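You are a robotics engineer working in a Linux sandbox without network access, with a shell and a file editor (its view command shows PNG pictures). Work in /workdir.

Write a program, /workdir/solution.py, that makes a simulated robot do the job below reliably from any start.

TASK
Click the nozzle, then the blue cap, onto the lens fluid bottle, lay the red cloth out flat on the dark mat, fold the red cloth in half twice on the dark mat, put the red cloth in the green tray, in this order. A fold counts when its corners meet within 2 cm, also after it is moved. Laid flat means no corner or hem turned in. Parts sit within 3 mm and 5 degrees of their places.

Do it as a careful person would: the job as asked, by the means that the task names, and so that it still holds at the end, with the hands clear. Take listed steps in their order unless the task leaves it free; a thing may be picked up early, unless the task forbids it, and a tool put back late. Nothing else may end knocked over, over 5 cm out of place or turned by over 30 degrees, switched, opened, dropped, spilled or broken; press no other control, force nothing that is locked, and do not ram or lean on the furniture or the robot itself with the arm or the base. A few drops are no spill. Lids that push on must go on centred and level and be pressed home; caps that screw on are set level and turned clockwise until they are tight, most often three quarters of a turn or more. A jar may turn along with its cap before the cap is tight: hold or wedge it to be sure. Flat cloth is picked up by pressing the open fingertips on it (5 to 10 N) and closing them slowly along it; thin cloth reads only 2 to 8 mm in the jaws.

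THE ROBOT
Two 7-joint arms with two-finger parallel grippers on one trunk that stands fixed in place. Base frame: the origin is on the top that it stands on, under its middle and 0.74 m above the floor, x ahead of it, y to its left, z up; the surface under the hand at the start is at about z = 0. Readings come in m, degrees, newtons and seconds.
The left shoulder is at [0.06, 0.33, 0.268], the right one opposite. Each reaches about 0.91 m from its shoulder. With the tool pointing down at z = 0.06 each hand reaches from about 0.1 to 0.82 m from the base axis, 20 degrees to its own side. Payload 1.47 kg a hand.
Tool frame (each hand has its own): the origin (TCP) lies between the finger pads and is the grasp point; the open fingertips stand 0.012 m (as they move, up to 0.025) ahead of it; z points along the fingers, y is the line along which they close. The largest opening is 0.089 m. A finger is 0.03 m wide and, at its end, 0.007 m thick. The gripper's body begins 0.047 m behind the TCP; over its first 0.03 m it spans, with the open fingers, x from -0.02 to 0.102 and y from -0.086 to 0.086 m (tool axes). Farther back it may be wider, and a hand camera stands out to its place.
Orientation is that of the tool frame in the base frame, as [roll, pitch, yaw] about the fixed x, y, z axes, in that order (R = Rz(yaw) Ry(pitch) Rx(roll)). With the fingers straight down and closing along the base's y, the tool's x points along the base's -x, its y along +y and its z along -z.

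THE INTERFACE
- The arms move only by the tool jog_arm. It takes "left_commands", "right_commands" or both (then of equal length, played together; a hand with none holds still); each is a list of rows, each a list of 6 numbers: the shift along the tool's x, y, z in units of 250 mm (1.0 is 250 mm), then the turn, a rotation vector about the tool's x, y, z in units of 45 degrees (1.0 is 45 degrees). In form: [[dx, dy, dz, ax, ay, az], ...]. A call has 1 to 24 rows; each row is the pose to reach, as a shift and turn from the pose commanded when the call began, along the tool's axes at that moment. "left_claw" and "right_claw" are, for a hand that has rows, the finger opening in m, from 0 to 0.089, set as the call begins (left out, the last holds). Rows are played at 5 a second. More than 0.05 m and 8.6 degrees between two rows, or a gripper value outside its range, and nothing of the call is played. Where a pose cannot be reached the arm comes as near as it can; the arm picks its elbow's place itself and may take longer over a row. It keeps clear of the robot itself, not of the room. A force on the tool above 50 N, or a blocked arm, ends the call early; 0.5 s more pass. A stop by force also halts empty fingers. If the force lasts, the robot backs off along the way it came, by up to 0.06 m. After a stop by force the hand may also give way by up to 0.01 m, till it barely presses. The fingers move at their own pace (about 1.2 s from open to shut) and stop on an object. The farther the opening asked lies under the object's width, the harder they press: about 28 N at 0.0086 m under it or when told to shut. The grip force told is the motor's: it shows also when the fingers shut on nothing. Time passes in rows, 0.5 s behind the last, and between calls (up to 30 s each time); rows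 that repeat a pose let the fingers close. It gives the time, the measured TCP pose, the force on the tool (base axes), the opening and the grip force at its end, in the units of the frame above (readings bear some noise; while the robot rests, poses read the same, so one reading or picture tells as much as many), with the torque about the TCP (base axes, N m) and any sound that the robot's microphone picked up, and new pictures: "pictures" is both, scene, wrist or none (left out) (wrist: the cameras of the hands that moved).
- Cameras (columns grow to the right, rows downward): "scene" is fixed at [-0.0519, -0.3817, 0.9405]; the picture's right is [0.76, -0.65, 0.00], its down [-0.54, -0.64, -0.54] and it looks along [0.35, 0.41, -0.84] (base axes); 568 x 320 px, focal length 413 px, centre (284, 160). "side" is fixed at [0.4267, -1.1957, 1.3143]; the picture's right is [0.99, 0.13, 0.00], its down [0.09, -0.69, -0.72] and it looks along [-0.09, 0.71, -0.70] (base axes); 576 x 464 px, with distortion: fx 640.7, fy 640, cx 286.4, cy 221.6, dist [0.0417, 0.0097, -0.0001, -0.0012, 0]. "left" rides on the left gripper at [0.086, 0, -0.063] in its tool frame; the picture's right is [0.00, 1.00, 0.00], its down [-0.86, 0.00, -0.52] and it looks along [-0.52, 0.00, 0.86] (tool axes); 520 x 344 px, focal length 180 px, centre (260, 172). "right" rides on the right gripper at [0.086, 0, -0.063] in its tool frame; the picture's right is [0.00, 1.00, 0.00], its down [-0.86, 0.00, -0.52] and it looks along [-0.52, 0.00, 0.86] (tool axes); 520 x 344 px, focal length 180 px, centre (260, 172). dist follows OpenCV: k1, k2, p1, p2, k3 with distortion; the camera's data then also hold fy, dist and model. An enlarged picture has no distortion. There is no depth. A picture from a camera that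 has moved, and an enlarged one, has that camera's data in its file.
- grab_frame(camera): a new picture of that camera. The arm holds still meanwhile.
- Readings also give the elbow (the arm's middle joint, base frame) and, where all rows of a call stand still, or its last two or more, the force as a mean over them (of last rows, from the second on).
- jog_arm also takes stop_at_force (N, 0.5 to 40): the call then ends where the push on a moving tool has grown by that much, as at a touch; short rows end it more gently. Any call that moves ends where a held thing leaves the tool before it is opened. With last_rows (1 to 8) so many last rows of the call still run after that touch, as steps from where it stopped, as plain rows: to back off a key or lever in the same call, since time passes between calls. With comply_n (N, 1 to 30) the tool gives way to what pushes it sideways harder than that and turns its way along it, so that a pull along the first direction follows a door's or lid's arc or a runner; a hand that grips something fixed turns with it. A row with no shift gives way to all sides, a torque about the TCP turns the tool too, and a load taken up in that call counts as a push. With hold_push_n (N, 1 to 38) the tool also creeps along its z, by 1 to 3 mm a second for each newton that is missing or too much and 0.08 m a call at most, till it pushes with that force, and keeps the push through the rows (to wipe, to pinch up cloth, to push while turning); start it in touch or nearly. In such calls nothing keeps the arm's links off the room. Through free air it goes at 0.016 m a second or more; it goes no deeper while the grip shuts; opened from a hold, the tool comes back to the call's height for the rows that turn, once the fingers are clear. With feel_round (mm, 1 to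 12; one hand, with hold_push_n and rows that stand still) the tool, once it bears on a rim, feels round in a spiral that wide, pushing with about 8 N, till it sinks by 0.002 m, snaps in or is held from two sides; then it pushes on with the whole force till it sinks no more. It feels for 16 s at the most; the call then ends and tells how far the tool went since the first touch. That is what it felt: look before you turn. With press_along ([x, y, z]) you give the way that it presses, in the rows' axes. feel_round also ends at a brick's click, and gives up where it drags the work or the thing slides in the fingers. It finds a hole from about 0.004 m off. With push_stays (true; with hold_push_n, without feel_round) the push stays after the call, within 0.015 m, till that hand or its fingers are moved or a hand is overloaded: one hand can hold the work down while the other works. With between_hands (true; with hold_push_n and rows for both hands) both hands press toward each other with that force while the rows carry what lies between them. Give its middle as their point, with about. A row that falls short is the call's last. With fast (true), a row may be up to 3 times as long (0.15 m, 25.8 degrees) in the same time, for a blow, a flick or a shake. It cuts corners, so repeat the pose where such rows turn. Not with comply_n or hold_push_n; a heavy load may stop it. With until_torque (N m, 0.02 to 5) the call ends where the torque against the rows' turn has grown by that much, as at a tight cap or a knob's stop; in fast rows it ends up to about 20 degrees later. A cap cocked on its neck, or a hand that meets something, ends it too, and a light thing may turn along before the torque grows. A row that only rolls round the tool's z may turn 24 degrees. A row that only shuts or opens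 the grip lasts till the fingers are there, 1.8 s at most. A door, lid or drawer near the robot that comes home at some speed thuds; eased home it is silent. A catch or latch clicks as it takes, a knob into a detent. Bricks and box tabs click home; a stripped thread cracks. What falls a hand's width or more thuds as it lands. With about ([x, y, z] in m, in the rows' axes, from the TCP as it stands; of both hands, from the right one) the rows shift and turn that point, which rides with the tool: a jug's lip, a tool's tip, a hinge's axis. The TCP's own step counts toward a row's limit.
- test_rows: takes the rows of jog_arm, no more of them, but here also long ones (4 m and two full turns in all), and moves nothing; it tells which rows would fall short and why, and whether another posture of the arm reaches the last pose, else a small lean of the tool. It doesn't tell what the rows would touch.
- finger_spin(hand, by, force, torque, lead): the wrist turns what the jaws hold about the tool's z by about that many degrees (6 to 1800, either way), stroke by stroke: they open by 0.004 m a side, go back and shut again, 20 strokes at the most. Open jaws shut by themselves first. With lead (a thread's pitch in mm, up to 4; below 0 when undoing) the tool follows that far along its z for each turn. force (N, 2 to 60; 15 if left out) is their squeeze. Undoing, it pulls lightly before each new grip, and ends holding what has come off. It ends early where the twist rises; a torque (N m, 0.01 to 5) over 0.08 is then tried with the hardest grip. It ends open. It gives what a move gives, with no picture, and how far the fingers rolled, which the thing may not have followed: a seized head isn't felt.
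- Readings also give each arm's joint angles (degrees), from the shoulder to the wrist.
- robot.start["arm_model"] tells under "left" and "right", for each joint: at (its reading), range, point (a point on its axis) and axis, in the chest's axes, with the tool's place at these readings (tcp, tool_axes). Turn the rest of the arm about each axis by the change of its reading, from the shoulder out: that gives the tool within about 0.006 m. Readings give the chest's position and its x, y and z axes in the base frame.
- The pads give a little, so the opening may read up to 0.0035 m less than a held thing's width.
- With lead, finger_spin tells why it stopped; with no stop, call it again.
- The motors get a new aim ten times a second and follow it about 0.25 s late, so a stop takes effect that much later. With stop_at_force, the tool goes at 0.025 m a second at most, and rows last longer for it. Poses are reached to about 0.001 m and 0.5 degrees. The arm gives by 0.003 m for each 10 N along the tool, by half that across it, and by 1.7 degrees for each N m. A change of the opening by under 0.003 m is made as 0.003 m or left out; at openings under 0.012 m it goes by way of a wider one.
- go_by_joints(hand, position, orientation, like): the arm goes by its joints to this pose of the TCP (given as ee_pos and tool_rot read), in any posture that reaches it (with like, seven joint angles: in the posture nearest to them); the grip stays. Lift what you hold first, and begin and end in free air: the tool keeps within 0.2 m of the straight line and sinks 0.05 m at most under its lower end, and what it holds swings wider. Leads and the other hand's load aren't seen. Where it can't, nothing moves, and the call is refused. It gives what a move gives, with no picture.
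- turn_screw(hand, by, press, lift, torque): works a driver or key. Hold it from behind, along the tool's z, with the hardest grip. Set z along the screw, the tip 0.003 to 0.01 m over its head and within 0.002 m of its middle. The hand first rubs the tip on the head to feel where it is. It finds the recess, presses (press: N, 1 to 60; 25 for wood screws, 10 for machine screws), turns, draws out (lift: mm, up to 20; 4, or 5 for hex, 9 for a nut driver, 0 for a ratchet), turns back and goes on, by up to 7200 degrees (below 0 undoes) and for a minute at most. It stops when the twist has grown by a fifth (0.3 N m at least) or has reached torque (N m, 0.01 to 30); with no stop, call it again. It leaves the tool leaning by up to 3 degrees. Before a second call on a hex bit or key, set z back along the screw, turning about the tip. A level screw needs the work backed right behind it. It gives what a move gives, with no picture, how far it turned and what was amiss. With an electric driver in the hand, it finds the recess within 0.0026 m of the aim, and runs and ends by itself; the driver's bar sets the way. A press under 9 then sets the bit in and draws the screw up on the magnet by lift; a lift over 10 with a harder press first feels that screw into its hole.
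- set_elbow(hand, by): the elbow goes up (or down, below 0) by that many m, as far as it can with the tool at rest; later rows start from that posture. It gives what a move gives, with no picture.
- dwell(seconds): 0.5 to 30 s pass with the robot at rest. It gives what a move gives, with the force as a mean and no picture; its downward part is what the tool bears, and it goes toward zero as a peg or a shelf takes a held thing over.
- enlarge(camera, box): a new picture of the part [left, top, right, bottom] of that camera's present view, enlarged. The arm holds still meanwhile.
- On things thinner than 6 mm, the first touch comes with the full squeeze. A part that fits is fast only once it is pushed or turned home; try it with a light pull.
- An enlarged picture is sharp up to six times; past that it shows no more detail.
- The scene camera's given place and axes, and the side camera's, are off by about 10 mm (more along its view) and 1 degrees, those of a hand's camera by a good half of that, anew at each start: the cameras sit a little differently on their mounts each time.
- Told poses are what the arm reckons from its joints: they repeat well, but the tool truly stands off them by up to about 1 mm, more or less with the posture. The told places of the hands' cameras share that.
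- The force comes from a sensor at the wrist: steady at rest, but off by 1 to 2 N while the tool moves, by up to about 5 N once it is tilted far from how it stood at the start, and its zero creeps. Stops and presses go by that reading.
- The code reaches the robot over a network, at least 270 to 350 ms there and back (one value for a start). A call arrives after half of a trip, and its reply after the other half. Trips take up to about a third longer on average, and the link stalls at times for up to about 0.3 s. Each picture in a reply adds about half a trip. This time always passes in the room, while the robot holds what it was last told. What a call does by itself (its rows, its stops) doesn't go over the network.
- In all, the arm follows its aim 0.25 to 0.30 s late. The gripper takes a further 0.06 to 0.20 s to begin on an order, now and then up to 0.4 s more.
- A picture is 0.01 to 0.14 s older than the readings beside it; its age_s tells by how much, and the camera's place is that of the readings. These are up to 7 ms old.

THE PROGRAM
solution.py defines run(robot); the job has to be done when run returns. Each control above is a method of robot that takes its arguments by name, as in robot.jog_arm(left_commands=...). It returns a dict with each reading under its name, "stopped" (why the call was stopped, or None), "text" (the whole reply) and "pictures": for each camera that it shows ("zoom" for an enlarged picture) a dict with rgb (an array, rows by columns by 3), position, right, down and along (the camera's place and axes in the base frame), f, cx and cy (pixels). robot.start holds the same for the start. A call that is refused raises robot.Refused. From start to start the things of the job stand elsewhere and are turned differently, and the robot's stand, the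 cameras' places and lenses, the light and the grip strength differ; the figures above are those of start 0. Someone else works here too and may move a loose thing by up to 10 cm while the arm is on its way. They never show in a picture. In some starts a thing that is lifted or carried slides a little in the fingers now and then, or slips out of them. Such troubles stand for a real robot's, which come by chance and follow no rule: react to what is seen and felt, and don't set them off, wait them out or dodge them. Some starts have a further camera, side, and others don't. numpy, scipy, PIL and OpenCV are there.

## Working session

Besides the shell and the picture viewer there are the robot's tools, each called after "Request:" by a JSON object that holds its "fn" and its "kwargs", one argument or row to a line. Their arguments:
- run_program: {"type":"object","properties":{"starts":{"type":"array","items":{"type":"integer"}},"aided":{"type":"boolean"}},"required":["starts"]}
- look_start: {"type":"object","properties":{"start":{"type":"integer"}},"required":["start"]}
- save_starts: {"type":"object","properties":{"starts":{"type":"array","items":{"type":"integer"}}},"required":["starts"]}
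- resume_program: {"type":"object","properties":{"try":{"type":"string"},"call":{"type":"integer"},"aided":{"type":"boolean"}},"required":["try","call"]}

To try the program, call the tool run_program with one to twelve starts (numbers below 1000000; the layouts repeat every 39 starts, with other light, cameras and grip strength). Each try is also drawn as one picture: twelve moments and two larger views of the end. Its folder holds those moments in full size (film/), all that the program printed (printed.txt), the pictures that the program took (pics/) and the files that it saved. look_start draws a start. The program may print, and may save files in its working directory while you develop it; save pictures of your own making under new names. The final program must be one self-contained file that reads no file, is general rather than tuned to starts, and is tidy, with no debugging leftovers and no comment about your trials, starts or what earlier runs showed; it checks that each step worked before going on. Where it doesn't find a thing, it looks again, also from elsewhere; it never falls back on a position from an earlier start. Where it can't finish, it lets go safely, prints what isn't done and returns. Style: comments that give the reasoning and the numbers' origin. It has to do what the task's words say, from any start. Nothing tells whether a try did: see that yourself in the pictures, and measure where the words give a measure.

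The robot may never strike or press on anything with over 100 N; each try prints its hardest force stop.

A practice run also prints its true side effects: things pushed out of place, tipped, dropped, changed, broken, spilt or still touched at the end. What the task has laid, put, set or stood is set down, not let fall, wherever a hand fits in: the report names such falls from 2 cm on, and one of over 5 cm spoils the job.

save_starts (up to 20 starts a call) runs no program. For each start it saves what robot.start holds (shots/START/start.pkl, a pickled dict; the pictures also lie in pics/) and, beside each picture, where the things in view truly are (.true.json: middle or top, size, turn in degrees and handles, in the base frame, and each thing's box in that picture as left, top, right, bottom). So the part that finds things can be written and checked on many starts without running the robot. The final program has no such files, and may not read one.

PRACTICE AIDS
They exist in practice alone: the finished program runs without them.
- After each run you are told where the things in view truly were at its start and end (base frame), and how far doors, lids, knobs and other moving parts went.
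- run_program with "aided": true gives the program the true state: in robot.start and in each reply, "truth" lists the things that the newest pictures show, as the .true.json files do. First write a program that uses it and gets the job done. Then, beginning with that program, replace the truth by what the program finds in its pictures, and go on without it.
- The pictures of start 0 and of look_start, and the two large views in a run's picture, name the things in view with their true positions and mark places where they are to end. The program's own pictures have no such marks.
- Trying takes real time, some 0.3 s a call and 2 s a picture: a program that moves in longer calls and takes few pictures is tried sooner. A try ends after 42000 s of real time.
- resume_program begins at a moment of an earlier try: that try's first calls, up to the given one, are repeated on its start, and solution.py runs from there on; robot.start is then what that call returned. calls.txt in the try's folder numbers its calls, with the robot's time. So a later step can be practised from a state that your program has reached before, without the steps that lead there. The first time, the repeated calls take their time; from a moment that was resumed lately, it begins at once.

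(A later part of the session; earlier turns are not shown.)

```bash
cd /workdir && for s in 4 12 13 20 21 27 28 29 30; do echo "== $s"; grep -h 'OFF.* 2 e\|PROBE\|LAY ' runs/061_start$s/log.txt | sed -e 's/ z \[[^]]*\] top [0-9.]*//' -e 's/OFF //' | cut -c1-330; done
```

```text
== 4
before 2 e [146, 149, -144, -145] u [-77, -78, -66, -70]
tent 2 e [104, 106, -102, -104] u [-72, -72, -61, -67] spread 209
hB 2 e [-20, -19, -47, -29] u [-70, -67, -62, -62] spread 33
lB 2 e [-144, -139, -146, -148] u [-69, -71, -61, -66] spread 16
hC 2 e [-24, -19, -52, -31] u [-68, -67, -60, -57] spread 38
lC 2 e [-146, -142, -145, -148] u [-69, -70, -61, -65] spread 15
hD 2 e [-22, -21, -45, -30] u [-66, -67, -60, -59] spread 29
lD 2 e [-148, -140, -146, -151] u [-66, -70, -62, -64] spread 15
hE 2 e [-15, -9, -39, -21] u [-62, -59, -57, -60] spread 32
lE 2 e [-150, -143, -147, -153] u [-64, -69, -59, -62] spread 15
hA 2 e [-13, -9, -38, -21] u [-61, -60, -57, -58] spread 31
lA 2 e [-152, -142, -148, -155] u [-62, -68, -58, -62] spread 16
hung 2 e [-21, -22, -45, -28] u [-64, -67, -58, -57] spread 29
laid 2 e [-152, -145, -148, -154] u [-62, -66, -58, -61] spread 14
released 2 e [-145, -138, -141, -147] u [-62, -67, -58, -61] spread 14
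PROBE right lean [0. 0.] in [(5, 2), (4, 3), (8, 7), (0, 11)] z [(-25, 24.2, 1.1, 24.2, 3.7, 24.2, 8.9), (14, 25.8, 1.5, 25.6, 3.9, 25.5, 8.4), (22, 27.0, 1.4, 26.7, 3.1, 26.5, 8.6), (30, 27.1, 2.9, 27.1, 2.7, 26.7, 7.2), (40, 27.2, 2.1, 27.0, 3.0, 26.9, 7.3), (80, 27.3, 2.6, 27.2, 3.0, 27.1, 7.3)]
c0 2 e [-505, -498, -499, -508] u [23, 20, 30, 25] spread 12
c1 2 e [-130, -123, -124, -132] u [-73, -77, -66, -71] spread 13
c2 2 e [-148, -145, -141, -148] u [-57, -61, -50, -55] spread 13
c3 2 e [-168, -164, -162, -168] u [-57, -59, -49, -54] spread 13
== 12
before 2 e [148, 146, -143, -139] u [-75, -74, -78, -75]
tent 2 e [101, 98, -101, -100] u [-78, -75, -75, -74] spread 202
hD 2 e [-19, -10, -43, -40] u [-73, -72, -80, -70] spread 37
lD 2 e [-150, -142, -142, -146] u [-72, -74, -77, -74] spread 12
LAY E no room -0.021
hA 2 e [0, 10, -23, -19] u [-74, -73, -80, -73] spread 34
lA 2 e [-150, -143, -144, -145] u [-71, -71, -75, -74] spread 12
hB 2 e [-23, -10, -45, -42] u [-75, -73, -80, -72] spread 38
lB 2 e [-149, -144, -144, -147] u [-73, -73, -75, -73] spread 11
LAY C no room -0.020
hung 2 e [-25, -11, -46, -42] u [-75, -72, -79, -72] spread 38
laid 2 e [-150, -144, -145, -147] u [-73, -73, -76, -73] spread 12
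released 2 e [-142, -136, -137, -139] u [-74, -74, -77, -74] spread 11
PROBE no room
c0 2 e [-438, -432, -433, -435] u [-3, -3, -6, -3] spread 11
c1 2 e [-132, -125, -126, -128] u [-70, -70, -72, -70] spread 11
c2 2 e [-145, -141, -138, -140] u [-71, -71, -72, -71] spread 11
c3 2 e [-165, -161, -158, -160] u [-71, -71, -72, -71] spread 11
== 13
before 2 e [145, 145, -147, -144] u [-77, -77, -72, -71]
tent 2 e [65, 69, -101, -116] u [-125, -122, -79, -60] spread 195
hB 2 e [-1, 4, -61, -49] u [-99, -89, -72, -56] spread 67
lB 2 e [-114, -113, -144, -162] u [-121, -104, -76, -54] spread 83
hC 2 e [-6, -5, -67, -71] u [-99, -92, -72, -49] spread 84
lC 2 e [-114, -120, -140, -160] u [-121, -103, -76, -54] spread 81
hD 2 e [7, 9, -54, -50] u [-83, -86, -71, -34] spread 79
lD 2 e [-117, -119, -143, -161] u [-120, -101, -75, -52] spread 81
hE 2 e [6, 14, -59, -42] u [-62, -58, -67, -44] spread 74
lE 2 e [-117, -113, -142, -162] u [-115, -95, -76, -52] spread 78
hA 2 e [10, 10, -49, -38] u [-58, -58, -67, -47] spread 61
lA 2 e [-121, -118, -142, -163] u [-93, -68, -78, -53] spread 58
hung 2 e [3, -3, -65, -53] u [-83, -83, -75, -53] spread 69
laid 2 e [-123, -121, -143, -163] u [-115, -89, -78, -53] spread 74
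released 2 e [-118, -116, -138, -157] u [-114, -88, -77, -53] spread 73
== 20
before 2 e [144, 147, -143, -151] u [-73, -74, -68, -67]
before 2 e [145, 147, -133, -148] u [-66, -65, -68, -65]
tent 2 e [90, 96, -90, -106] u [-83, -81, -84, -80] spread 202
hE 2 e [-18, 3, -20, -17] u [-65, -77, -81, -73] spread 29
lE 2 e [-148, -120, -130, -149] u [-68, -80, -88, -80] spread 31
hA 2 e [-17, -1, -16, -16] u [-67, -75, -81, -72] spread 26
lA 2 e [-149, -125, -131, -151] u [-70, -83, -88, -79] spread 27
hB 2 e [-31, -9, -33, -34] u [-72, -76, -88, -79] spread 37
lB 2 e [-147, -127, -131, -151] u [-70, -83, -88, -78] spread 24
hC 2 e [-41, -11, -42, -43] u [-72, -72, -88, -79] spread 53
lC 2 e [-149, -132, -126, -148] u [-73, -83, -91, -79] spread 29
hD 2 e [-33, -13, -33, -34] u [-71, -78, -87, -77] spread 35
lD 2 e [-151, -127, -130, -153] u [-70, -86, -88, -77] spread 29
hung 2 e [-34, -11, -34, -34] u [-70, -78, -87, -77] spread 36
laid 2 e [-150, -129, -130, -154] u [-68, -84, -88, -76] spread 29
released 2 e [-143, -121, -123, -147] u [-68, -85, -88, -76] spread 29
PROBE right lean [0. 0.] in [(10, -1), (19, 3), (1, 24), (5, 25)] z [(-25, 23.7, -0.2, 23.7, 3.9, 23.7, 8.9), (14, 25.1, 0.3, 24.9, 2.1, 24.8, 7.5), (22, 25.4, 0.5, 25.2, 3.1, 24.9, 7.9), (30, 25.3, 1.8, 25.2, 3.7, 25.4, 7.2), (40, 26.4, 0.4, 26.1, 2.9, 26.0, 8.0), (80, 27.4, 0.9, 27.0, 3.3, 26.5, 8.6)]
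== 21
before 2 e [131, 147, -146, -147] u [-45, -75, -69, -66]
before 2 e [148, 140, -148, -147] u [-76, -72, -66, -65]
tent 2 e [118, 101, -103, -110] u [-63, -66, -73, -66] spread 228
hE 2 e [6, 23, -17, -15] u [-9, -65, -71, -4] spread 82
lE 2 e [-132, -143, -146, -180] u [13, -69, -72, -9] spread 85
hA 2 e [-13, 17, -18, -41] u [5, -66, -71, 6] spread 99
lA 2 e [-148, -144, -147, -186] u [33, -67, -73, -3] spread 106
hB 2 e [-22, -11, -33, -60] u [9, -68, -73, 16] spread 103
lB 2 e [-151, -145, -146, -187] u [34, -68, -72, 3] spread 107
hC 2 e [-30, -18, -40, -69] u [23, -68, -72, 34] spread 119
lC 2 e [-150, -143, -146, -187] u [43, -67, -72, 21] spread 115
hD 2 e [-24, -10, -35, -61] u [17, -69, -73, 26] spread 113
lD 2 e [-152, -145, -148, -188] u [39, -67, -73, 15] spread 112
hung 2 e [-24, -9, -34, -60] u [14, -69, -72, 25] spread 113
laid 2 e [-152, -142, -148, -188] u [39, -70, -73, 13] spread 112
released 2 e [-145, -135, -141, -181] u [39, -70, -73, 13] spread 112
== 27
before 2 e [148, 148, -147, -147] u [-66, -70, -69, -70]
tent 2 e [105, 103, -81, -88] u [-73, -77, -87, -87] spread 193
hE 2 e [-1, 10, -22, -10] u [-73, -77, -80, -77] spread 34
lE 2 e [-144, -134, -131, -147] u [-72, -81, -84, -78] spread 18
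hA 2 e [-2, 7, -20, -11] u [-72, -75, -76, -73] spread 30
lA 2 e [-144, -134, -131, -147] u [-68, -77, -85, -80] spread 22
hB 2 e [-17, -9, -40, -24] u [-75, -75, -90, -73] spread 43
lB 2 e [-146, -135, -129, -148] u [-74, -80, -89, -80] spread 23
hC 2 e [-26, -12, -45, -33] u [-76, -76, -91, -71] spread 50
lC 2 e [-147, -137, -128, -151] u [-74, -78, -89, -75] spread 27
hD 2 e [-17, -7, -40, -24] u [-74, -75, -89, -73] spread 45
lD 2 e [-149, -138, -130, -153] u [-71, -77, -87, -75] spread 26
hung 2 e [-19, -7, -35, -23] u [-74, -74, -88, -72] spread 41
laid 2 e [-151, -139, -134, -153] u [-69, -75, -84, -73] spread 23
released 2 e [-143, -133, -127, -146] u [-69, -75, -84, -74] spread 22
PROBE right lean [0. 0.] in [(10, 3), (14, 6), (8, 16), (0, 21)] z [(-25, 24.4, 0.5, 24.3, 3.6, 24.2, 7.9), (14, 25.8, 0.2, 25.6, 2.8, 25.5, 7.6), (22, 26.0, 1.1, 25.9, 3.5, 25.7, 7.2), (30, 26.5, 1.5, 26.4, 3.7, 26.1, 7.8), (40, 27.4, 1.7, 27.1, 4.2, 26.8, 8.0), (80, 27.8, 1.0, 27.4, 2.8, 27.1, 8.6)]
== 28
before 2 e [150, 139, -151, -143] u [-71, -73, -50, -77]
tent 2 e [102, 90, -104, -102] u [-79, -83, -65, -77] spread 207
LAY E no room -0.008
hA 2 e [-3, 3, -19, -21] u [-75, -81, -71, -70] spread 30
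lA 2 e [-150, -128, -146, -151] u [-67, -80, -67, -72] spread 25
hB 2 e [-14, -10, -36, -36] u [-73, -83, -72, -72] spread 31
lB 2 e [-149, -130, -146, -150] u [-71, -83, -70, -74] spread 23
LAY C no room -0.008
hD 2 e [-11, -8, -36, -37] u [-72, -84, -72, -72] spread 34
lD 2 e [-149, -129, -146, -151] u [-74, -85, -69, -73] spread 26
hung 2 e [-11, -7, -34, -36] u [-73, -85, -73, -72] spread 35
laid 2 e [-150, -129, -146, -151] u [-72, -85, -69, -73] spread 26
released 2 e [-143, -121, -139, -143] u [-73, -86, -70, -74] spread 26
before 2 e [147, 143, -148, -143] u [-76, -77, -74, -74]
tent 2 e [105, 101, -106, -103] u [-78, -78, -77, -78] spread 211
LAY E no room -0.011
hA 2 e [-15, 1, -27, -15] u [-74, -79, -82, -76] spread 28
lA 2 e [-146, -138, -150, -145] u [-77, -80, -74, -78] spread 13
hB 2 e [-30, -15, -32, -30] u [-74, -78, -79, -75] spread 17
lB 2 e [-148, -140, -149, -146] u [-77, -78, -75, -77] spread 10
LAY C no room -0.014
hD 2 e [-30, -15, -31, -31] u [-73, -77, -78, -74] spread 16
lD 2 e [-149, -140, -149, -147] u [-75, -78, -75, -76] spread 10
hung 2 e [-31, -17, -30, -31] u [-73, -78, -77, -74] spread 15
laid 2 e [-150, -141, -150, -147] u [-74, -78, -74, -76] spread 10
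released 2 e [-142, -134, -142, -140] u [-75, -78, -75, -77] spread 9
== 29
before 2 e [144, 148, -146, -152] u [-72, -67, -66, -66]
before 2 e [145, 146, -135, -148] u [-65, -60, -65, -64]
tent 2 e [102, 103, -80, -93] u [-67, -64, -81, -81] spread 197
hC 2 e [-13, -5, -45, -29] u [-59, -57, -80, -62] spread 54
lC 2 e [-145, -136, -125, -148] u [-69, -73, -84, -71] spread 27
hD 2 e [-6, 0, -37, -19] u [-61, -62, -80, -64] spread 45
lD 2 e [-148, -140, -130, -151] u [-65, -68, -81, -67] spread 26
hE 2 e [6, 12, -18, -8] u [-58, -58, -80, -61] spread 42
lE 2 e [-149, -138, -129, -152] u [-63, -68, -81, -66] spread 28
hA 2 e [7, 13, -19, -7] u [-56, -58, -80, -60] spread 45
lA 2 e [-150, -138, -131, -152] u [-61, -68, -80, -65] spread 28
hB 2 e [-9, -1, -37, -25] u [-60, -63, -78, -62] spread 42
lB 2 e [-149, -139, -132, -153] u [-63, -69, -80, -65] spread 27
hung 2 e [-8, -2, -36, -21] u [-59, -64, -78, -60] spread 43
laid 2 e [-151, -139, -132, -154] u [-61, -69, -81, -63] spread 30
released 2 e [-144, -133, -125, -148] u [-61, -69, -80, -62] spread 30
PROBE right lean [0. 0.] in [(16, -1), (11, 14), (17, 3), (1, 22)] z [(-25, 24.3, 0.6, 24.3, 3.1, 24.2, 7.4), (14, 24.1, 0.7, 24.1, 3.2, 24.1, 7.7), (22, 25.7, 1.5, 25.6, 2.9, 25.3, 8.2), (30, 26.7, 0.9, 26.3, 3.1, 25.9, 8.1), (40, 26.7, 2.1, 26.6, 3.1, 26.3, 8.1), (80, 27.6, 2.0, 27.5, 2.8, 27.0, 6.8)]
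== 30
before 2 e [142, 147, -150, -151] u [-62, -71, -68, -69]
tent 2 e [100, 106, -72, -78] u [-71, -78, -106, -107] spread 187
hD 2 e [-14, -12, -34, -8] u [-66, -75, -100, -96] spread 56
lD 2 e [-142, -142, -114, -118] u [-75, -82, -103, -108] spread 41
hE 2 e [2, 5, -17, 5] u [-69, -75, -93, -101] spread 44
lE 2 e [-142, -142, -113, -119] u [-77, -81, -104, -107] spread 40
hA 2 e [1, 3, -14, -12] u [-71, -75, -95, -101] spread 44
lA 2 e [-144, -144, -117, -121] u [-78, -81, -101, -107] spread 37
hB 2 e [-18, -16, -34, -14] u [-74, -77, -98, -99] spread 51
lB 2 e [-144, -143, -116, -121] u [-79, -82, -103, -105] spread 38
hC 2 e [-30, -28, -49, -29] u [-73, -76, -97, -96] spread 59
lC 2 e [-146, -145, -115, -123] u [-78, -81, -102, -102] spread 39
hung 2 e [-25, -22, -34, -28] u [-74, -76, -97, -99] spread 48
laid 2 e [-147, -145, -118, -125] u [-78, -81, -101, -102] spread 37
released 2 e [-140, -138, -111, -118] u [-78, -81, -101, -102] spread 37
PROBE right lean [0. 0.] in [(17, 1), (20, -1), (-1, 21), (1, 28)] z [(-25, 24.2, -0.2, 24.2, 3.6, 24.2, 9.0), (14, 24.2, -0.3, 24.2, 3.6, 24.2, 9.1), (22, 25.4, 0.1, 25.2, 2.8, 25.1, 8.7), (30, 25.6, 1.2, 25.3, 3.6, 25.2, 7.7), (40, 26.2, 1.3, 26.0, 4.3, 26.0, 8.4), (80, 27.6, 1.5, 27.3, 3.4, 26.9, 7.8)]
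```

```bash
cd /workdir && for d in runs/02[4-9]_* runs/03[0-2]_* runs/04[0-3]_* runs/05[2-8]_* runs/060_*; do echo $d $(stat -c %y $d/calls.txt | cut -c6-19) $(wc -l < $d/calls.txt) $(tail -1 $d/calls.txt | cut -c1-60); done; ls runs/051_start10 runs/061_start28; head -5 runs/061_start28/calls.txt
```

```text
runs/024_start47 01-01 00:00:00 209 209 446.4 s enlarge
runs/025_start157 01-01 00:00:00 208 208 418.7 s enlarge
runs/026_start157 01-01 00:00:00 210 210 422.4 s enlarge
runs/027_start157 01-01 00:00:00 209 209 426.3 s enlarge
runs/028_start157 01-01 00:00:00 209 209 427.4 s enlarge
runs/029_start157 01-01 00:00:00 203 203 417.2 s enlarge
runs/030_start157 01-01 00:00:00 203 203 426.2 s enlarge
runs/031_start44 01-01 00:00:00 139 139 289.2 s enlarge
runs/032_start44 01-01 00:00:00 177 177 383.8 s enlarge
runs/040_start157 01-01 00:00:00 200 200 418.6 s grab_frame
runs/041_start157 01-01 00:00:00 198 198 419.2 s grab_frame
runs/042_start157 01-01 00:00:00 198 198 411.6 s grab_frame
runs/043_start157 01-01 00:00:00 197 197 416.3 s grab_frame
runs/052_start10 01-01 00:00:00 181 181 341.4 s enlarge
runs/053_start10 01-01 00:00:00 169 169 292.8 s enlarge
runs/054_start10 01-01 00:00:00 169 169 293.6 s enlarge
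runs/055_start10 01-01 00:00:00 170 170 294.3 s enlarge
runs/056_start10 01-01 00:00:00 170 170 295.5 s enlarge
runs/057_start10 01-01 00:00:00 196 196 367.3 s enlarge
runs/058_start10 01-01 00:00:00 255 255 476.0 s grab_frame
runs/060_start10 01-01 00:00:00 223 223 426.0 s grab_frame
runs/051_start10:
calls.txt
data.pkl
film.png
log.txt
p_001_back.jpg
p_002_set.jpg
p_003_tent.jpg
printed.txt
solution.py
v_01flat.jpg
v_02flat.jpg
v_03flat.jpg
v_04flat.jpg
v_05strip.jpg
v_06strip.jpg
v_07packet.jpg
v_08flat.jpg
v_09flat.jpg
v_10flat.jpg
v_11flat.jpg
v_12flat.jpg
v_13flat.jpg
v_14flat.jpg
v_15flat.jpg
v_16flat.jpg
v_17flat.jpg
v_18flat.jpg
v_19flat.jpg
v_20flat.jpg
v_21flat.jpg

runs/061_start28:
calls.txt
data.pkl
film
film.png
log.txt
pics
printed.txt
solution.py
v_01flat.jpg
v_02flat.jpg
v_03flat.jpg
v_04flat.jpg
v_05flat.jpg
v_06flat.jpg
v_07flat.jpg
v_08strip.jpg
v_09packet.jpg
v_10flat.jpg
v_11flat.jpg
v_12flat.jpg
v_13flat.jpg
v_14flat.jpg
v_15flat.jpg
v_16flat.jpg
v_17flat.jpg
v_18flat.jpg
v_19strip.jpg
v_20packet.jpg
v_21flat.jpg
1 3.1 s go_by_joints
2 6.5 s go_by_joints
3 6.8 s grab_frame
4 9.4 s go_by_joints
5 9.7 s grab_frame
```

```bash
cd /workdir && cat dev/cloth.py
```

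```text
# The cloth bends in lengths of about 15 mm. Fingers set this far apart raise a sharp ridge even when
# they stand 7 mm off; from 50 mm a piece may wedge flat across the jaws, and at 34 mm none rises.
RIDGE = 0.043


def midpoint(poses):
    return (poses["left"].xy + poses["right"].xy) / 2


def bearing(poses):
    """Azimuth of the line from the right hand to the left."""
    return azimuth(poses["left"].xy - poses["right"].xy)


def width(poses):
    return dist(poses["left"].xy, poses["right"].xy)


def carried(poses, middle, z, turn=0.0, wider=0.0):
    """Two hands moved as one body: turned about their middle, which goes to a new place."""
    spin = np.array([heading(turn), left_of(heading(turn))]).T
    offsets = {hand: spin @ (pose.xy - midpoint(poses)) for hand, pose in poses.items()}
    return {hand: Pose(middle + offsets[hand] + unit(offsets[hand]) * wider / 2, z, pose.yaw + turn, spin @ pose.lean)
            for hand, pose in poses.items()}


def tipped(pose, lean, height):
    """The hand leant further about its fingertips, which go to this height."""
    leant = pose.but(lean=pose.lean + lean)
    p = np.array([*(pose.p + FINGERTIP * pose.R[:, 2])[:2], height]) - FINGERTIP * leant.R[:, 2]
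    return leant.but(xy=p, z=p[2])


def upright(poses):
    """The hands stood up straight over their fingertips."""
    return {hand: pose.but(xy=pose.xy + FINGERTIP * pose.R[:2, 2], lean=(0, 0)) for hand, pose in poses.items()}


def eased(poses):
    """The poses, leant as far as the arms need to reach them and to keep clear of each other."""
    poses = {hand: within_reach(hand, pose) for hand, pose in poses.items()}
    if len(poses) < 2:
        return poses
    # It is the wrist of the arm that is stretched out the more that can keep back.
    hand = "right" if arm_radius("right", poses["right"].xy) > arm_radius("left", poses["left"].xy) - 0.15 else "left"
    pose, other = poses[hand], body(OTHER[hand], poses[OTHER[hand]])
    way = heading(arm_azimuth(hand, pose.xy) + (25 if hand == "right" else -10))
    for lean in range(0, 25, 3):
        leant = tipped(pose, way * lean, pose.z + FINGERTIP * pose.R[2, 2])
        if gap(other, body(hand, leant)) > (0.008 if hand == "right" else 0.025):
            break
    return {**poses, hand: leant}


def above(poses):
    """Where hands come to their grips and leave them: high over them, and close hands 6 cm farther apart."""
    if len(poses) == 2:
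        return eased(carried(poses, midpoint(poses), CLEAR, wider=np.clip(0.27 - width(poses), 0, 0.06)))
    return {hand: within_reach(hand, pose.but(z=CLEAR)) for hand, pose in poses.items()}


def by_hand(steps):
    """A list of steps, each with a pose for every hand at work, as a list of poses for each hand."""
    steps = [eased(step) for step in steps]
    return {hand: [step[hand] for step in steps] for hand in steps[0]}


def strain(poses):
    """A small cost for leaning and for wrists far from the middle of their range, in m of room."""
    return sum(np.linalg.norm(pose.lean) / 5000 + abs(pose.yaw - arm_azimuth(hand, pose.xy)) / 100000
               for hand, pose in poses.items())


class ClothWork:
    """What all work on the cloth needs: seeing it, pinching it and letting it go."""

    def __init__(self, bench):
        self.bench, self.room = bench, bench.room
        self.trail = []

    def view(self, tag=""):
        """The cloth's shape, from above and enlarged."""
        bench, mat = self.bench, self.room.mat
        around = self.room.things["cloth"]
        for turn in (20, -25, 70, 0):
            hand = "right" if around[1] < mat.middle[1] - 0.24 else "left"
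            yaw = arm_azimuth(hand, around) + (turn if hand == "left" else -turn)
            picture = bench.look(hand, around, 0.42, yaw)
            shape = find_cloth(picture, mat, around, 0.4, 0.002)
            if shape is None:
                around = mat.middle if hand == "right" else mat.middle - (0.1, 0.45)
                continue
            around = self.room.things["cloth"] = shape.middle
            if shape.whole:
                break
        if shape is None:
            raise Failed("the red cloth is nowhere in sight")
        picture = bench.close_up(hand, picture, at_height(shape.line, 0.002))
        shape = find_cloth(picture, mat, shape.middle, 0.26) or shape
        label(self, shape, picture, hand, tag)  #DEV
        return shape

    def hover(self, poses):
        """Bring the hands over their grips, first the one with the freer way; a hand with none waits aside."""
        bench, over = self.bench, above(poses)

        def room(hand):
            return gap(body(hand, over[hand]), body(OTHER[hand], bench.aim[OTHER[hand]]))

        for hand in HANDS:
            if hand not in poses or (len(poses) == 2 and max(map(room, HANDS)) < 0.08):
                bench.park(hand)
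        if not all(bench.go(hand, over[hand]) for hand in sorted(over, key=room, reverse=True)):
            raise Setback("a hand could not get over the cloth")

    def set_on(self, poses, opening, thickness=0.012):
        """Set the fingertips, opened so far, on the cloth."""
        low = {hand: pose.but(z=0.05) for hand, pose in poses.items()}
        self.bench.move(low, claw=opening, rest=1)
        if self.shortfall(low) > 0.008:
            self.withdraw(poses)
            raise Setback("a hand could not get down to the cloth")
        for hand, pose in poses.items():
            self.bench.touch(hand, pose, thickness)
        self.trail = [{hand: self.bench.aim[hand].but(z=0.05) for hand in HANDS}]

    def shortfall(self, poses):
        return max(dist(self.bench.aim[hand].p, pose.p) for hand, pose in poses.items())

    def carry(self, steps, **options):
        """Take the held cloth through these steps. If the arms can't, it goes back the way it came and is let go."""
        self.bench.move(by_hand(steps), **options)
        off = [self.shortfall(eased(step)) for step in steps]
        if off[-1] < 0.012:
            self.trail += steps
            return
        back = [{hand: step[hand] for hand in steps[0]} for step in self.trail + steps[:int(np.argmin(off))]][::-1]
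        self.bench.move(by_hand(back), speed=0.12)
        self.unpinch(list(steps[0]))
        raise Setback("the arms could not go all the way with the cloth")

    def nip(self, poses, opening, push, rows):
        """Set the open fingertips on the cloth, press for so many rows, and shut them; returns the hands that hold it."""
        self.set_on(poses, opening)
        if rows:
            self.bench.stay(poses, rows, hold_push_n=push)
        self.bench.stay(poses, 2, hold_push_n=push, claw=0.0055)
        return self.shut(poses)

    def pinch(self, poses, layered=False):
        """Pinch up the cloth under each hand; returns the hands that hold it.

        A hand that gets nothing tries once more: wider, firmer and a little farther in. Where the
        cloth lies in layers, a hand tries until it has the top one alone; a firm push favours that.
        """
        held = self.nip(poses, 0.045, 6, 0)
        empty = {hand: pose.but(xy=pose.xy + 0.007 * unit(self.room.things["cloth"] - pose.xy))
                 for hand, pose in poses.items() if hand not in held}
        if empty:
            self.nip(empty, 0.06, 9, 2)
        for _ in range(4 * layered):
            thick = {hand: pose for hand, pose in poses.items()
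                     if not 0.0006 < self.bench.opening(hand) < 1.12 * self.room.ridge}
            if thick:
                self.let_out(thick, opening=0.049)
                self.nip(thick, 0.045, 12, 3)
        return self.holding(poses)

    def draw_in(self, poses, push, steps=3, start=RIDGE, stop=0.0055):
        """Close the fingers in steps along the cloth, under a push that has built up before."""
        for opening in np.linspace(start, stop, steps + 1)[1:]:
            self.bench.move({hand: pose.but(z=self.bench.aim[hand].z) for hand, pose in poses.items()},
                            rest=1, hold_push_n=push, claw=opening)

    def shut(self, hands):
        self.bench.stay(hands, claw=0.0)
        self.bench.shift(hands, up=0.02, speed=0.1, rest=1)
        LOG("PINCH", [(h, self.bench.opening(h), self.bench.reading[h + "_grasp_force"]) for h in hands])  #DEV
        return self.holding(hands)

    def holding(self, hands):
        # One layer of cloth reads about 1 mm in the jaws.
        return [hand for hand in hands if self.bench.opening(hand) > 0.0006]

    def let_out(self, hands, way=(0.0, 0.0), opening=0.055):
        """Open under a light push, the rear finger standing still: that draws the ridge out flat again."""
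        bench, goals = self.bench, {}
        bench.move({hand: bench.aim[hand].but(z=FINGERTIP + 0.005) for hand in hands}, speed=0.1)
        bench.stay(hands, 2, hold_push_n=5)
        for hand in hands:
            pose = bench.aim[hand]
            jaws = heading(pose.yaw + 90)
            goals[hand] = pose.but(xy=pose.xy + jaws * 0.45 * opening * np.clip(1.6 * jaws @ way, -1, 1))
        bench.move(goals, speed=0.03, rest=2, claw=opening, hold_push_n=5)

    def unpinch(self, hands, way=(0.0, 0.0)):
        self.let_out(hands, way)
        self.withdraw(hands)

    def withdraw(self, hands):
        self.bench.shift(hands, up=0.04, speed=0.1)
        self.bench.move(above({hand: self.bench.aim[hand] for hand in hands}), claw=OPEN)

    def grip_room(self, poses):
        """The least room that the hands have at these grips and on their way down; a hand with none waits aside."""
        waiting = self.bench.parking
        room = self.room.margin({**waiting, **poses})
        return min(room, self.room.margin({**waiting, **above(poses)}) + 0.005) if room > -0.01 else room

    def path_room(self, steps):
        """The least room that the hands, and the cloth that hangs between them, have along a path."""
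        room = []
        for step in steps:
            line = np.linspace(step["left"].xy, step["right"].xy, 12)
            near = np.linalg.norm(line - self.room.things["bottle"], axis=1).min()
            room += [self.room.margin(eased(step)), near - 0.05 if step["left"].z < 0.35 else 1]
        return min(room)
```

```bash
cd /workdir && grep -n "def pinch_strip" -A48 dev/fold_v6.py | cut -c1-220; grep -n "def pinch_strip" -A52 dev/fold_v7.py | cut -c1-220
```

```text
170:    def pinch_strip(self, poses, across):
171-        """Pinch both layers of the strip: the left hand at its closed edge, the right at its open one.
172-
173-        At the open edge the lower layer would stay behind. So the left hand goes first and pulls its
174-        ridge lightly, which makes both layers rise alike between the right hand's fingers. These
175-        gather twice, as one stroke leaves the inner ridge too low to be held.
176-        """
177-        bench, right = self.bench, {"right": poses["right"]}
178-        first, second = V.pick("p2", ((0.012, 0.046), (0.012, 0.046), (0.012, 0.040)))
179-        self.hover(poses)
180-        self.set_on(poses, RIDGE)
181-        bench.stay(right, 3, hold_push_n=9)
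182-        self.raise_ridge({"left": poses["left"]}, 8, 2)
183-        for stroke, (start, stop) in enumerate(((RIDGE, first), (second, 0.0055))):
184-            if stroke:
185-                bench.move({"right": poses["right"].but(z=FINGERTIP + 0.009)}, rest=1)
186-                bench.stay(right, 2, claw=start)
187-                offsets(self, "again", -left_of(across)); peek(self, "again")  #DEV
188-                bench.touch("right", poses["right"])
189-                bench.stay(right, 3, hold_push_n=9)
190-            bench.shift(["left"], up=0.025 + stroke * CELL + FINGERTIP - bench.aim["left"].z, speed=0.05, stop_at_force=2.5)
191-            bench.shift(["left"], across * 0.015, speed=0.01, stop_at_force=2)
192-            offsets(self, "seeded", -left_of(across)); peek(self, "seeded")  #DEV
193-            self.draw_in(right, 9, 3, start, stop)
194-            offsets(self, "drawn", -left_of(across)); peek(self, "drawn")  #DEV
195-        bench.stay(right, claw=0.0)
196-        bench.move({"left": poses["left"].but(z=0.045 + CELL), "right": poses["right"].but(z=0.045)}, speed=0.06, rest=1)
197-        LOG("PINCH", [(h, bench.opening(h), bench.reading[h + "_grasp_force"]) for h in HANDS])  #DEV
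198-
199-    @staticmethod
200-    def closed_side(shape, front):
201-        return max(range(4), key=lambda side: unit(np.diff(shape.lane(side, 0.5), axis=0)[0]) @ front)
202-
203-    def tray_path(self, grip, front, length, tilt):
204-        """Poses that draw a packet, held at its front and so long behind the grip, low over the tray's rim."""
205-        tray, way = self.room.tray, unit(self.room.tray.middle - grip.xy)
206-        turn, path = wrap(azimuth(way) - azimuth(front)), []
207-        for xy in np.linspace(grip.xy, tray.middle + way * (length / 2 - 0.03), 16)[1:]:
208-            # Lower than 0.08 m the packet snags on the rim and takes the light tray along.
209-            run, coming = dist(xy, grip.xy), (xy - tray.middle) @ way < 0
210-            z = min(0.05 + run * 0.6, np.interp(tray.outside(xy), (-0.1, -0.04), (0.05, 0.10)) if coming else 0.05)
211-            pose = Pose(xy, z, grip.yaw + turn * (1 - np.exp(-run / 0.1)))
212-            path.append(self.room.off_wall("right", tipped(pose, -way * tilt * min(run / 0.15, 1), z - FINGERTIP)))
213-        return path[:-1] + [path[-1].but(z=path[-1].z - 0.005)], way
214-
215-    def to_tray(self, shape, front):
216-        """Take the packet by the middle of its closed edge and draw it into the tray; returns that way, or None."""
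217-        bench, hand = self.bench, "right"
218-        back, edge = shape.lane(self.closed_side(shape, front), 0.5)
166:    def pinch_strip(self, poses):
167-        """Pinch both layers of the strip."""
168-        bench, across = self.bench, heading(bearing(poses))
169-        order, end = V.pick("order", ("seq", "sim")), V.pick("end", ("off", "off", "light"))
170-        self.hover(poses)
171-        self.set_on(poses, RIDGE)
172-        free = {hand: bench.aim[hand].z for hand in HANDS}
173-        bench.stay(HANDS, 3, hold_push_n=8)
174-        for hands in (["left"], ["right"]) if order == "seq" else (HANDS,):
175-            own = {hand: poses[hand] for hand in hands}
176-            self.draw_in(own, 8, 2, RIDGE, 0.016)
177-            if "right" in hands:
178-                offsets(self, "drawn", -left_of(across)); peek(self, "drawn")  #DEV
179-            if end == "off":
180-                bench.move({hand: pose.but(z=free[hand] + 0.003) for hand, pose in own.items()}, rest=1)
181-                if "right" in hands:
182-                    peek(self, "eased")  #DEV
183-                bench.stay(own, claw=0.0)
184-            else:
185-                bench.stay(own, 4, hold_push_n=2)
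186-                if "right" in hands:
187-                    peek(self, "eased")  #DEV
188-                bench.stay(own, 2, hold_push_n=2, claw=0.0)
189-            if "right" not in hands:
190-                bench.shift(["left"], up=0.02, speed=0.05, stop_at_force=2.5)
191-                bench.shift(["left"], across * 0.015, speed=0.01, stop_at_force=2)
192-        bench.move({hand: pose.but(z=0.04) for hand, pose in poses.items()}, speed=0.06, rest=1)
193-        peek(self, "shut"); LOG("PINCH", [(h, bench.opening(h), bench.reading[h + "_grasp_force"]) for h in HANDS]); LOG("TRIAL", order, end, [bench.opening(h) for h in HANDS])  #DEV
194-
195-    @staticmethod
196-    def closed_side(shape, front):
197-        return max(range(4), key=lambda side: unit(np.diff(shape.lane(side, 0.5), axis=0)[0]) @ front)
198-
199-    def tray_path(self, grip, front, length, tilt):
200-        """Poses that draw a packet, held at its front and so long behind the grip, low over the tray's rim."""
201-        tray, way = self.room.tray, unit(self.room.tray.middle - grip.xy)
202-        turn, path = wrap(azimuth(way) - azimuth(front)), []
203-        for xy in np.linspace(grip.xy, tray.middle + way * (length / 2 - 0.018), 16)[1:]:
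204-            # Lower than 0.08 m the packet snags on the rim and takes the light tray along.
205-            run, coming = dist(xy, grip.xy), (xy - tray.middle) @ way < 0
206-            z = min(0.05 + run * 0.6, np.interp(tray.outside(xy), (-0.1, -0.04), (0.05, 0.10)) if coming else 0.05)
207-            pose = Pose(xy, z, grip.yaw + turn * (1 - np.exp(-run / 0.1)))
208-            path.append(self.room.off_wall("right", tipped(pose, -way * tilt * min(run / 0.15, 1), z - FINGERTIP)))
209-        return path[:-1] + [path[-1].but(z=path[-1].z - 0.005)], way
210-
211-    def to_tray(self, shape, front):
212-        """Take the packet by the middle of its closed edge and draw it into the tray; returns that way, or None."""
213-        bench, hand = self.bench, "right"
214-        back, edge = shape.lane(self.closed_side(shape, front), 0.5)
215-        front = unit(edge - back)
216-        first, last = shape.span(back, edge)
217-        opening, options = 0.03, []
218-        for turn, tilt in itertools.product((90, -90), (35, 20, 0)):
```

```bash
cd /workdir && cat dev/motion.py
```

```text
import collections
import itertools
import re

import cv2
import numpy as np
from scipy import ndimage, optimize
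from scipy.spatial.transform import Rotation

HANDS = ("left", "right")
OTHER = {"left": "right", "right": "left"}
SHOULDER = {"left": np.array([0.06, 0.33, 0.268]), "right": np.array([0.06, -0.33, 0.268])}
ROW_TIME = 0.2      # rows are played at 5 a second
MAX_ROWS = 24       # rows in one call
OPEN = 0.089        # largest opening of the jaws


class Failed(Exception):
    """A step did not work; the message says which."""


class Setback(Exception):
    """A move on the cloth went amiss; the hands are free again, and it can be tried anew."""


def unit(v):
    v = np.asarray(v, float)
    return v / max(np.linalg.norm(v), 1e-12)


def dist(a, b):
    return float(np.linalg.norm(np.subtract(a, b)))


def azimuth(v):
    return float(np.degrees(np.arctan2(v[1], v[0])))


def heading(degrees):
    return np.array([np.cos(np.radians(degrees)), np.sin(np.radians(degrees))])


def left_of(v):
    return np.array([-v[1], v[0]])


def wrap(degrees, period=360.0):
    return (degrees + period / 2) % period - period / 2


class Pose:
    """A pose of the tool: the TCP, the azimuth of the camera's side (yaw), and a lean.

    The yaw is not wrapped, so it also says which way round the wrist has to turn. The lean is a
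    level vector, in degrees, toward which the fingers point away from straight down.
    """

    def __init__(self, xy, z, yaw, lean=(0.0, 0.0)):
        self.p = np.array([xy[0], xy[1], z], float)
        self.yaw = float(yaw)
        self.lean = np.array(lean, float)

    @property
    def xy(self):
        return self.p[:2]

    @property
    def z(self):
        return self.p[2]

    @property
    def R(self):
        tip = Rotation.from_rotvec([self.lean[1], -self.lean[0], 0.0], degrees=True)
        return (tip * Rotation.from_euler("xyz", [180, 0, self.yaw], degrees=True)).as_matrix()

    @staticmethod
    def from_matrix(p, R, yaw_near):
        lean = unit(R[:2, 2]) * np.degrees(np.arccos(np.clip(-R[2, 2], -1, 1)))
        upright = Rotation.from_rotvec([-lean[1], lean[0], 0.0], degrees=True).as_matrix() @ R
        return Pose(p, p[2], yaw_near + wrap(azimuth(upright[:, 0]) - yaw_near), lean)

    def but(self, xy=None, z=None, yaw=None, lean=None):
        return Pose(self.xy if xy is None else xy, self.z if z is None else z,
                    self.yaw if yaw is None else yaw, self.lean if lean is None else lean)

    def toward(self, other, t):
        p = self.p + (other.p - self.p) * t
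        return Pose(p, p[2], self.yaw + (other.yaw - self.yaw) * t,
                    self.lean + (other.lean - self.lean) * t)


def arm_azimuth(hand, xy):
    return azimuth(np.asarray(xy)[:2] - SHOULDER[hand][:2])


def arm_radius(hand, xy):
    return dist(np.asarray(xy)[:2], SHOULDER[hand][:2])


def wrist_yaw(hand, xy, yaw, period=360.0):
    """The equal of this yaw that leaves the last joint nearest the middle of its range."""
    middle = arm_azimuth(hand, xy)
    return middle + wrap(yaw - middle, period)


def stretch(hand, pose):
    """Distance from shoulder to wrist centre (arm model: 0.247 m up the tool, 0.076 m inward)."""
    along = pose.R[:, 2]
    flange = pose.p - 0.247 * along - SHOULDER[hand]
    return float(np.linalg.norm(flange - 0.076 * unit(flange - along * (flange @ along))))


def within_reach(hand, pose):
    """The pose, leant outward or inward as far as the arm needs.

    By the arm model the wrist can be 0.135 to 0.649 m from the shoulder; these limits leave some bend.
    """
    outward = heading(arm_azimuth(hand, pose.xy)) * (1 if stretch(hand, pose) > 0.4 else -1)
    for lean in range(0, 70, 2):
        leant = pose.but(lean=pose.lean + outward * lean)
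        if 0.155 < stretch(hand, leant) < 0.62:
            break
    return leant


class Arms:
    """The robot's two arms, moved in base coordinates."""

    def __init__(self, robot):
        self.robot = robot
        self.reading = robot.start
        self.aim = {hand: self.measured(hand) for hand in HANDS}
        self.pushed = set()
        self.snaps = 0

    def note(self, reply):
        if "left_ee_pos" in reply:
            self.reading = reply
            self.snaps += reply["text"].count("snap")
        return reply

    def measured(self, hand):
        p = np.array(self.reading[hand + "_ee_pos"], float)
        R = Rotation.from_euler("xyz", self.reading[hand + "_tool_rot"], degrees=True).as_matrix()
        # The last joint tells which turn the wrist is on; the two arms are mirror images.
        joint = self.reading[hand + "_joint angles"][6]
        return Pose.from_matrix(p, R, arm_azimuth(hand, p) + (joint if hand == "left" else -joint))

    def opening(self, hand):
        return self.reading[hand + "_grip_width"]

    def force(self, hand):
        return np.array(self.reading[hand + "_contact_force"], float)

    def rows(self, hand, poses):
        p, R = self.aim[hand].p, self.aim[hand].R
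        return [[*map(float, R.T @ (pose.p - p) / 0.25),
                 *map(float, Rotation.from_matrix(R.T @ pose.R).as_rotvec(degrees=True) / 45)]
                for pose in poses]

    def play(self, paths, claw=None, **options):
        """Play equally long lists of poses, one a row. True if they were all reached."""
        first = 0
        while first < len(next(iter(paths.values()))):
            call = dict(options)
            for hand, path in paths.items():
                call[hand + "_commands"] = self.rows(hand, path[first:first + MAX_ROWS])
                if claw is not None and first == 0:
                    call[hand + "_claw"] = float(claw)
            reply = self.note(self.robot.jog_arm(**call))
            cut = bool(reply["stopped"]) or "out of reach" in reply["text"]
            for hand, path in paths.items():
                # A held push leaves the commanded pose deeper than the tool, by an untold amount;
                # the two agree again once the tool has been moved into free air.
                last = path[first:first + MAX_ROWS][-1]
                if "hold_push_n" in options:
                    self.pushed.add(hand)
                    last = self.measured(hand)
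                elif hand in self.pushed and last.z > self.aim[hand].z + 0.01:
                    self.pushed.remove(hand)
                    last = self.measured(hand)
                self.aim[hand] = self.measured(hand) if cut else last
            # The robot also tells of a lost thing when fingers merely come off one; the grips are checked afterwards.
            lost = re.search(r"row (\d+) [^:]*: the held thing left", reply["text"])
            if lost:
                rest = {hand: path[first + int(lost[1]) - 1:] for hand, path in paths.items()}
                lead = self.paths({hand: path[0] for hand, path in rest.items()}, 0.15, 30)
                return self.play({hand: lead[hand] + rest[hand][1:] for hand in paths}, **options)
            if cut:
                return False
            first += MAX_ROWS
        return True

    def paths(self, goals, speed, turn):
        """Rows that go through poses (a pose or a list for each hand) in straight lines, the hands in step."""
        paths = {hand: [self.aim[hand]] for hand in goals}
        for leg in zip(*(goal if isinstance(goal, list) else [goal] for goal in goals.values())):
            starts = [path[-1] for path in paths.values()]
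            seconds = max(max(dist(a.p, b.p) / speed, (abs(a.yaw - b.yaw) + dist(a.lean, b.lean)) / turn)
                          for a, b in zip(starts, leg))
            count = max(1, int(np.ceil(seconds / ROW_TIME)))
            for path, a, b in zip(paths.values(), starts, leg):
                path += [a.toward(b, step / count) for step in range(1, count + 1)]
        return {hand: path[1:] for hand, path in paths.items()}

    def move(self, goals, speed=0.22, turn=40.0, rest=0, **options):
        """Go through poses at so many m and degrees a second, and rest for so many rows."""
        return self.play({hand: path + path[-1:] * rest for hand, path in self.paths(goals, speed, turn).items()}, **options)

    def can_go(self, goals):
        """Whether the robot, by its own reckoning, could go through these poses from here."""
        reply = self.robot.test_rows(**{hand + "_commands": self.rows(hand, path) for hand, path in goals.items()})
        LOG("TEST", reply["text"][:230])  #DEV
        return "would fall short" not in reply["text"]

    def swing(self, hand, pose):
        """Go through free air by the joints, to the posture with the elbow straight up.

        Left to themselves over many moves, the elbows wander outward until they meet a wall.
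        """
        side = 1 if hand == "right" else -1
        bearing, radius = arm_azimuth(hand, pose.xy), arm_radius(hand, pose.xy)
        # Shoulder, elbow and wrist pitch need only be rough; these hold for a hand held high.
        like = [side * bearing, 170 * (radius - 0.47), 0, 195 - 190 * radius, 0, 75, side * (bearing - pose.yaw)]
        turn = Rotation.from_matrix(pose.R).as_euler("xyz", degrees=True)
        reply = self.note(self.robot.go_by_joints(hand=hand, position=pose.p.tolist(), orientation=turn.tolist(),
                                                  like=[float(angle) for angle in like]))
        self.aim[hand] = self.measured(hand)
        self.pushed.discard(hand)
        return not reply["stopped"]

    def stay(self, hands, rows=1, **options):
        return self.play({hand: [self.aim[hand]] * rows for hand in hands}, **options)
```

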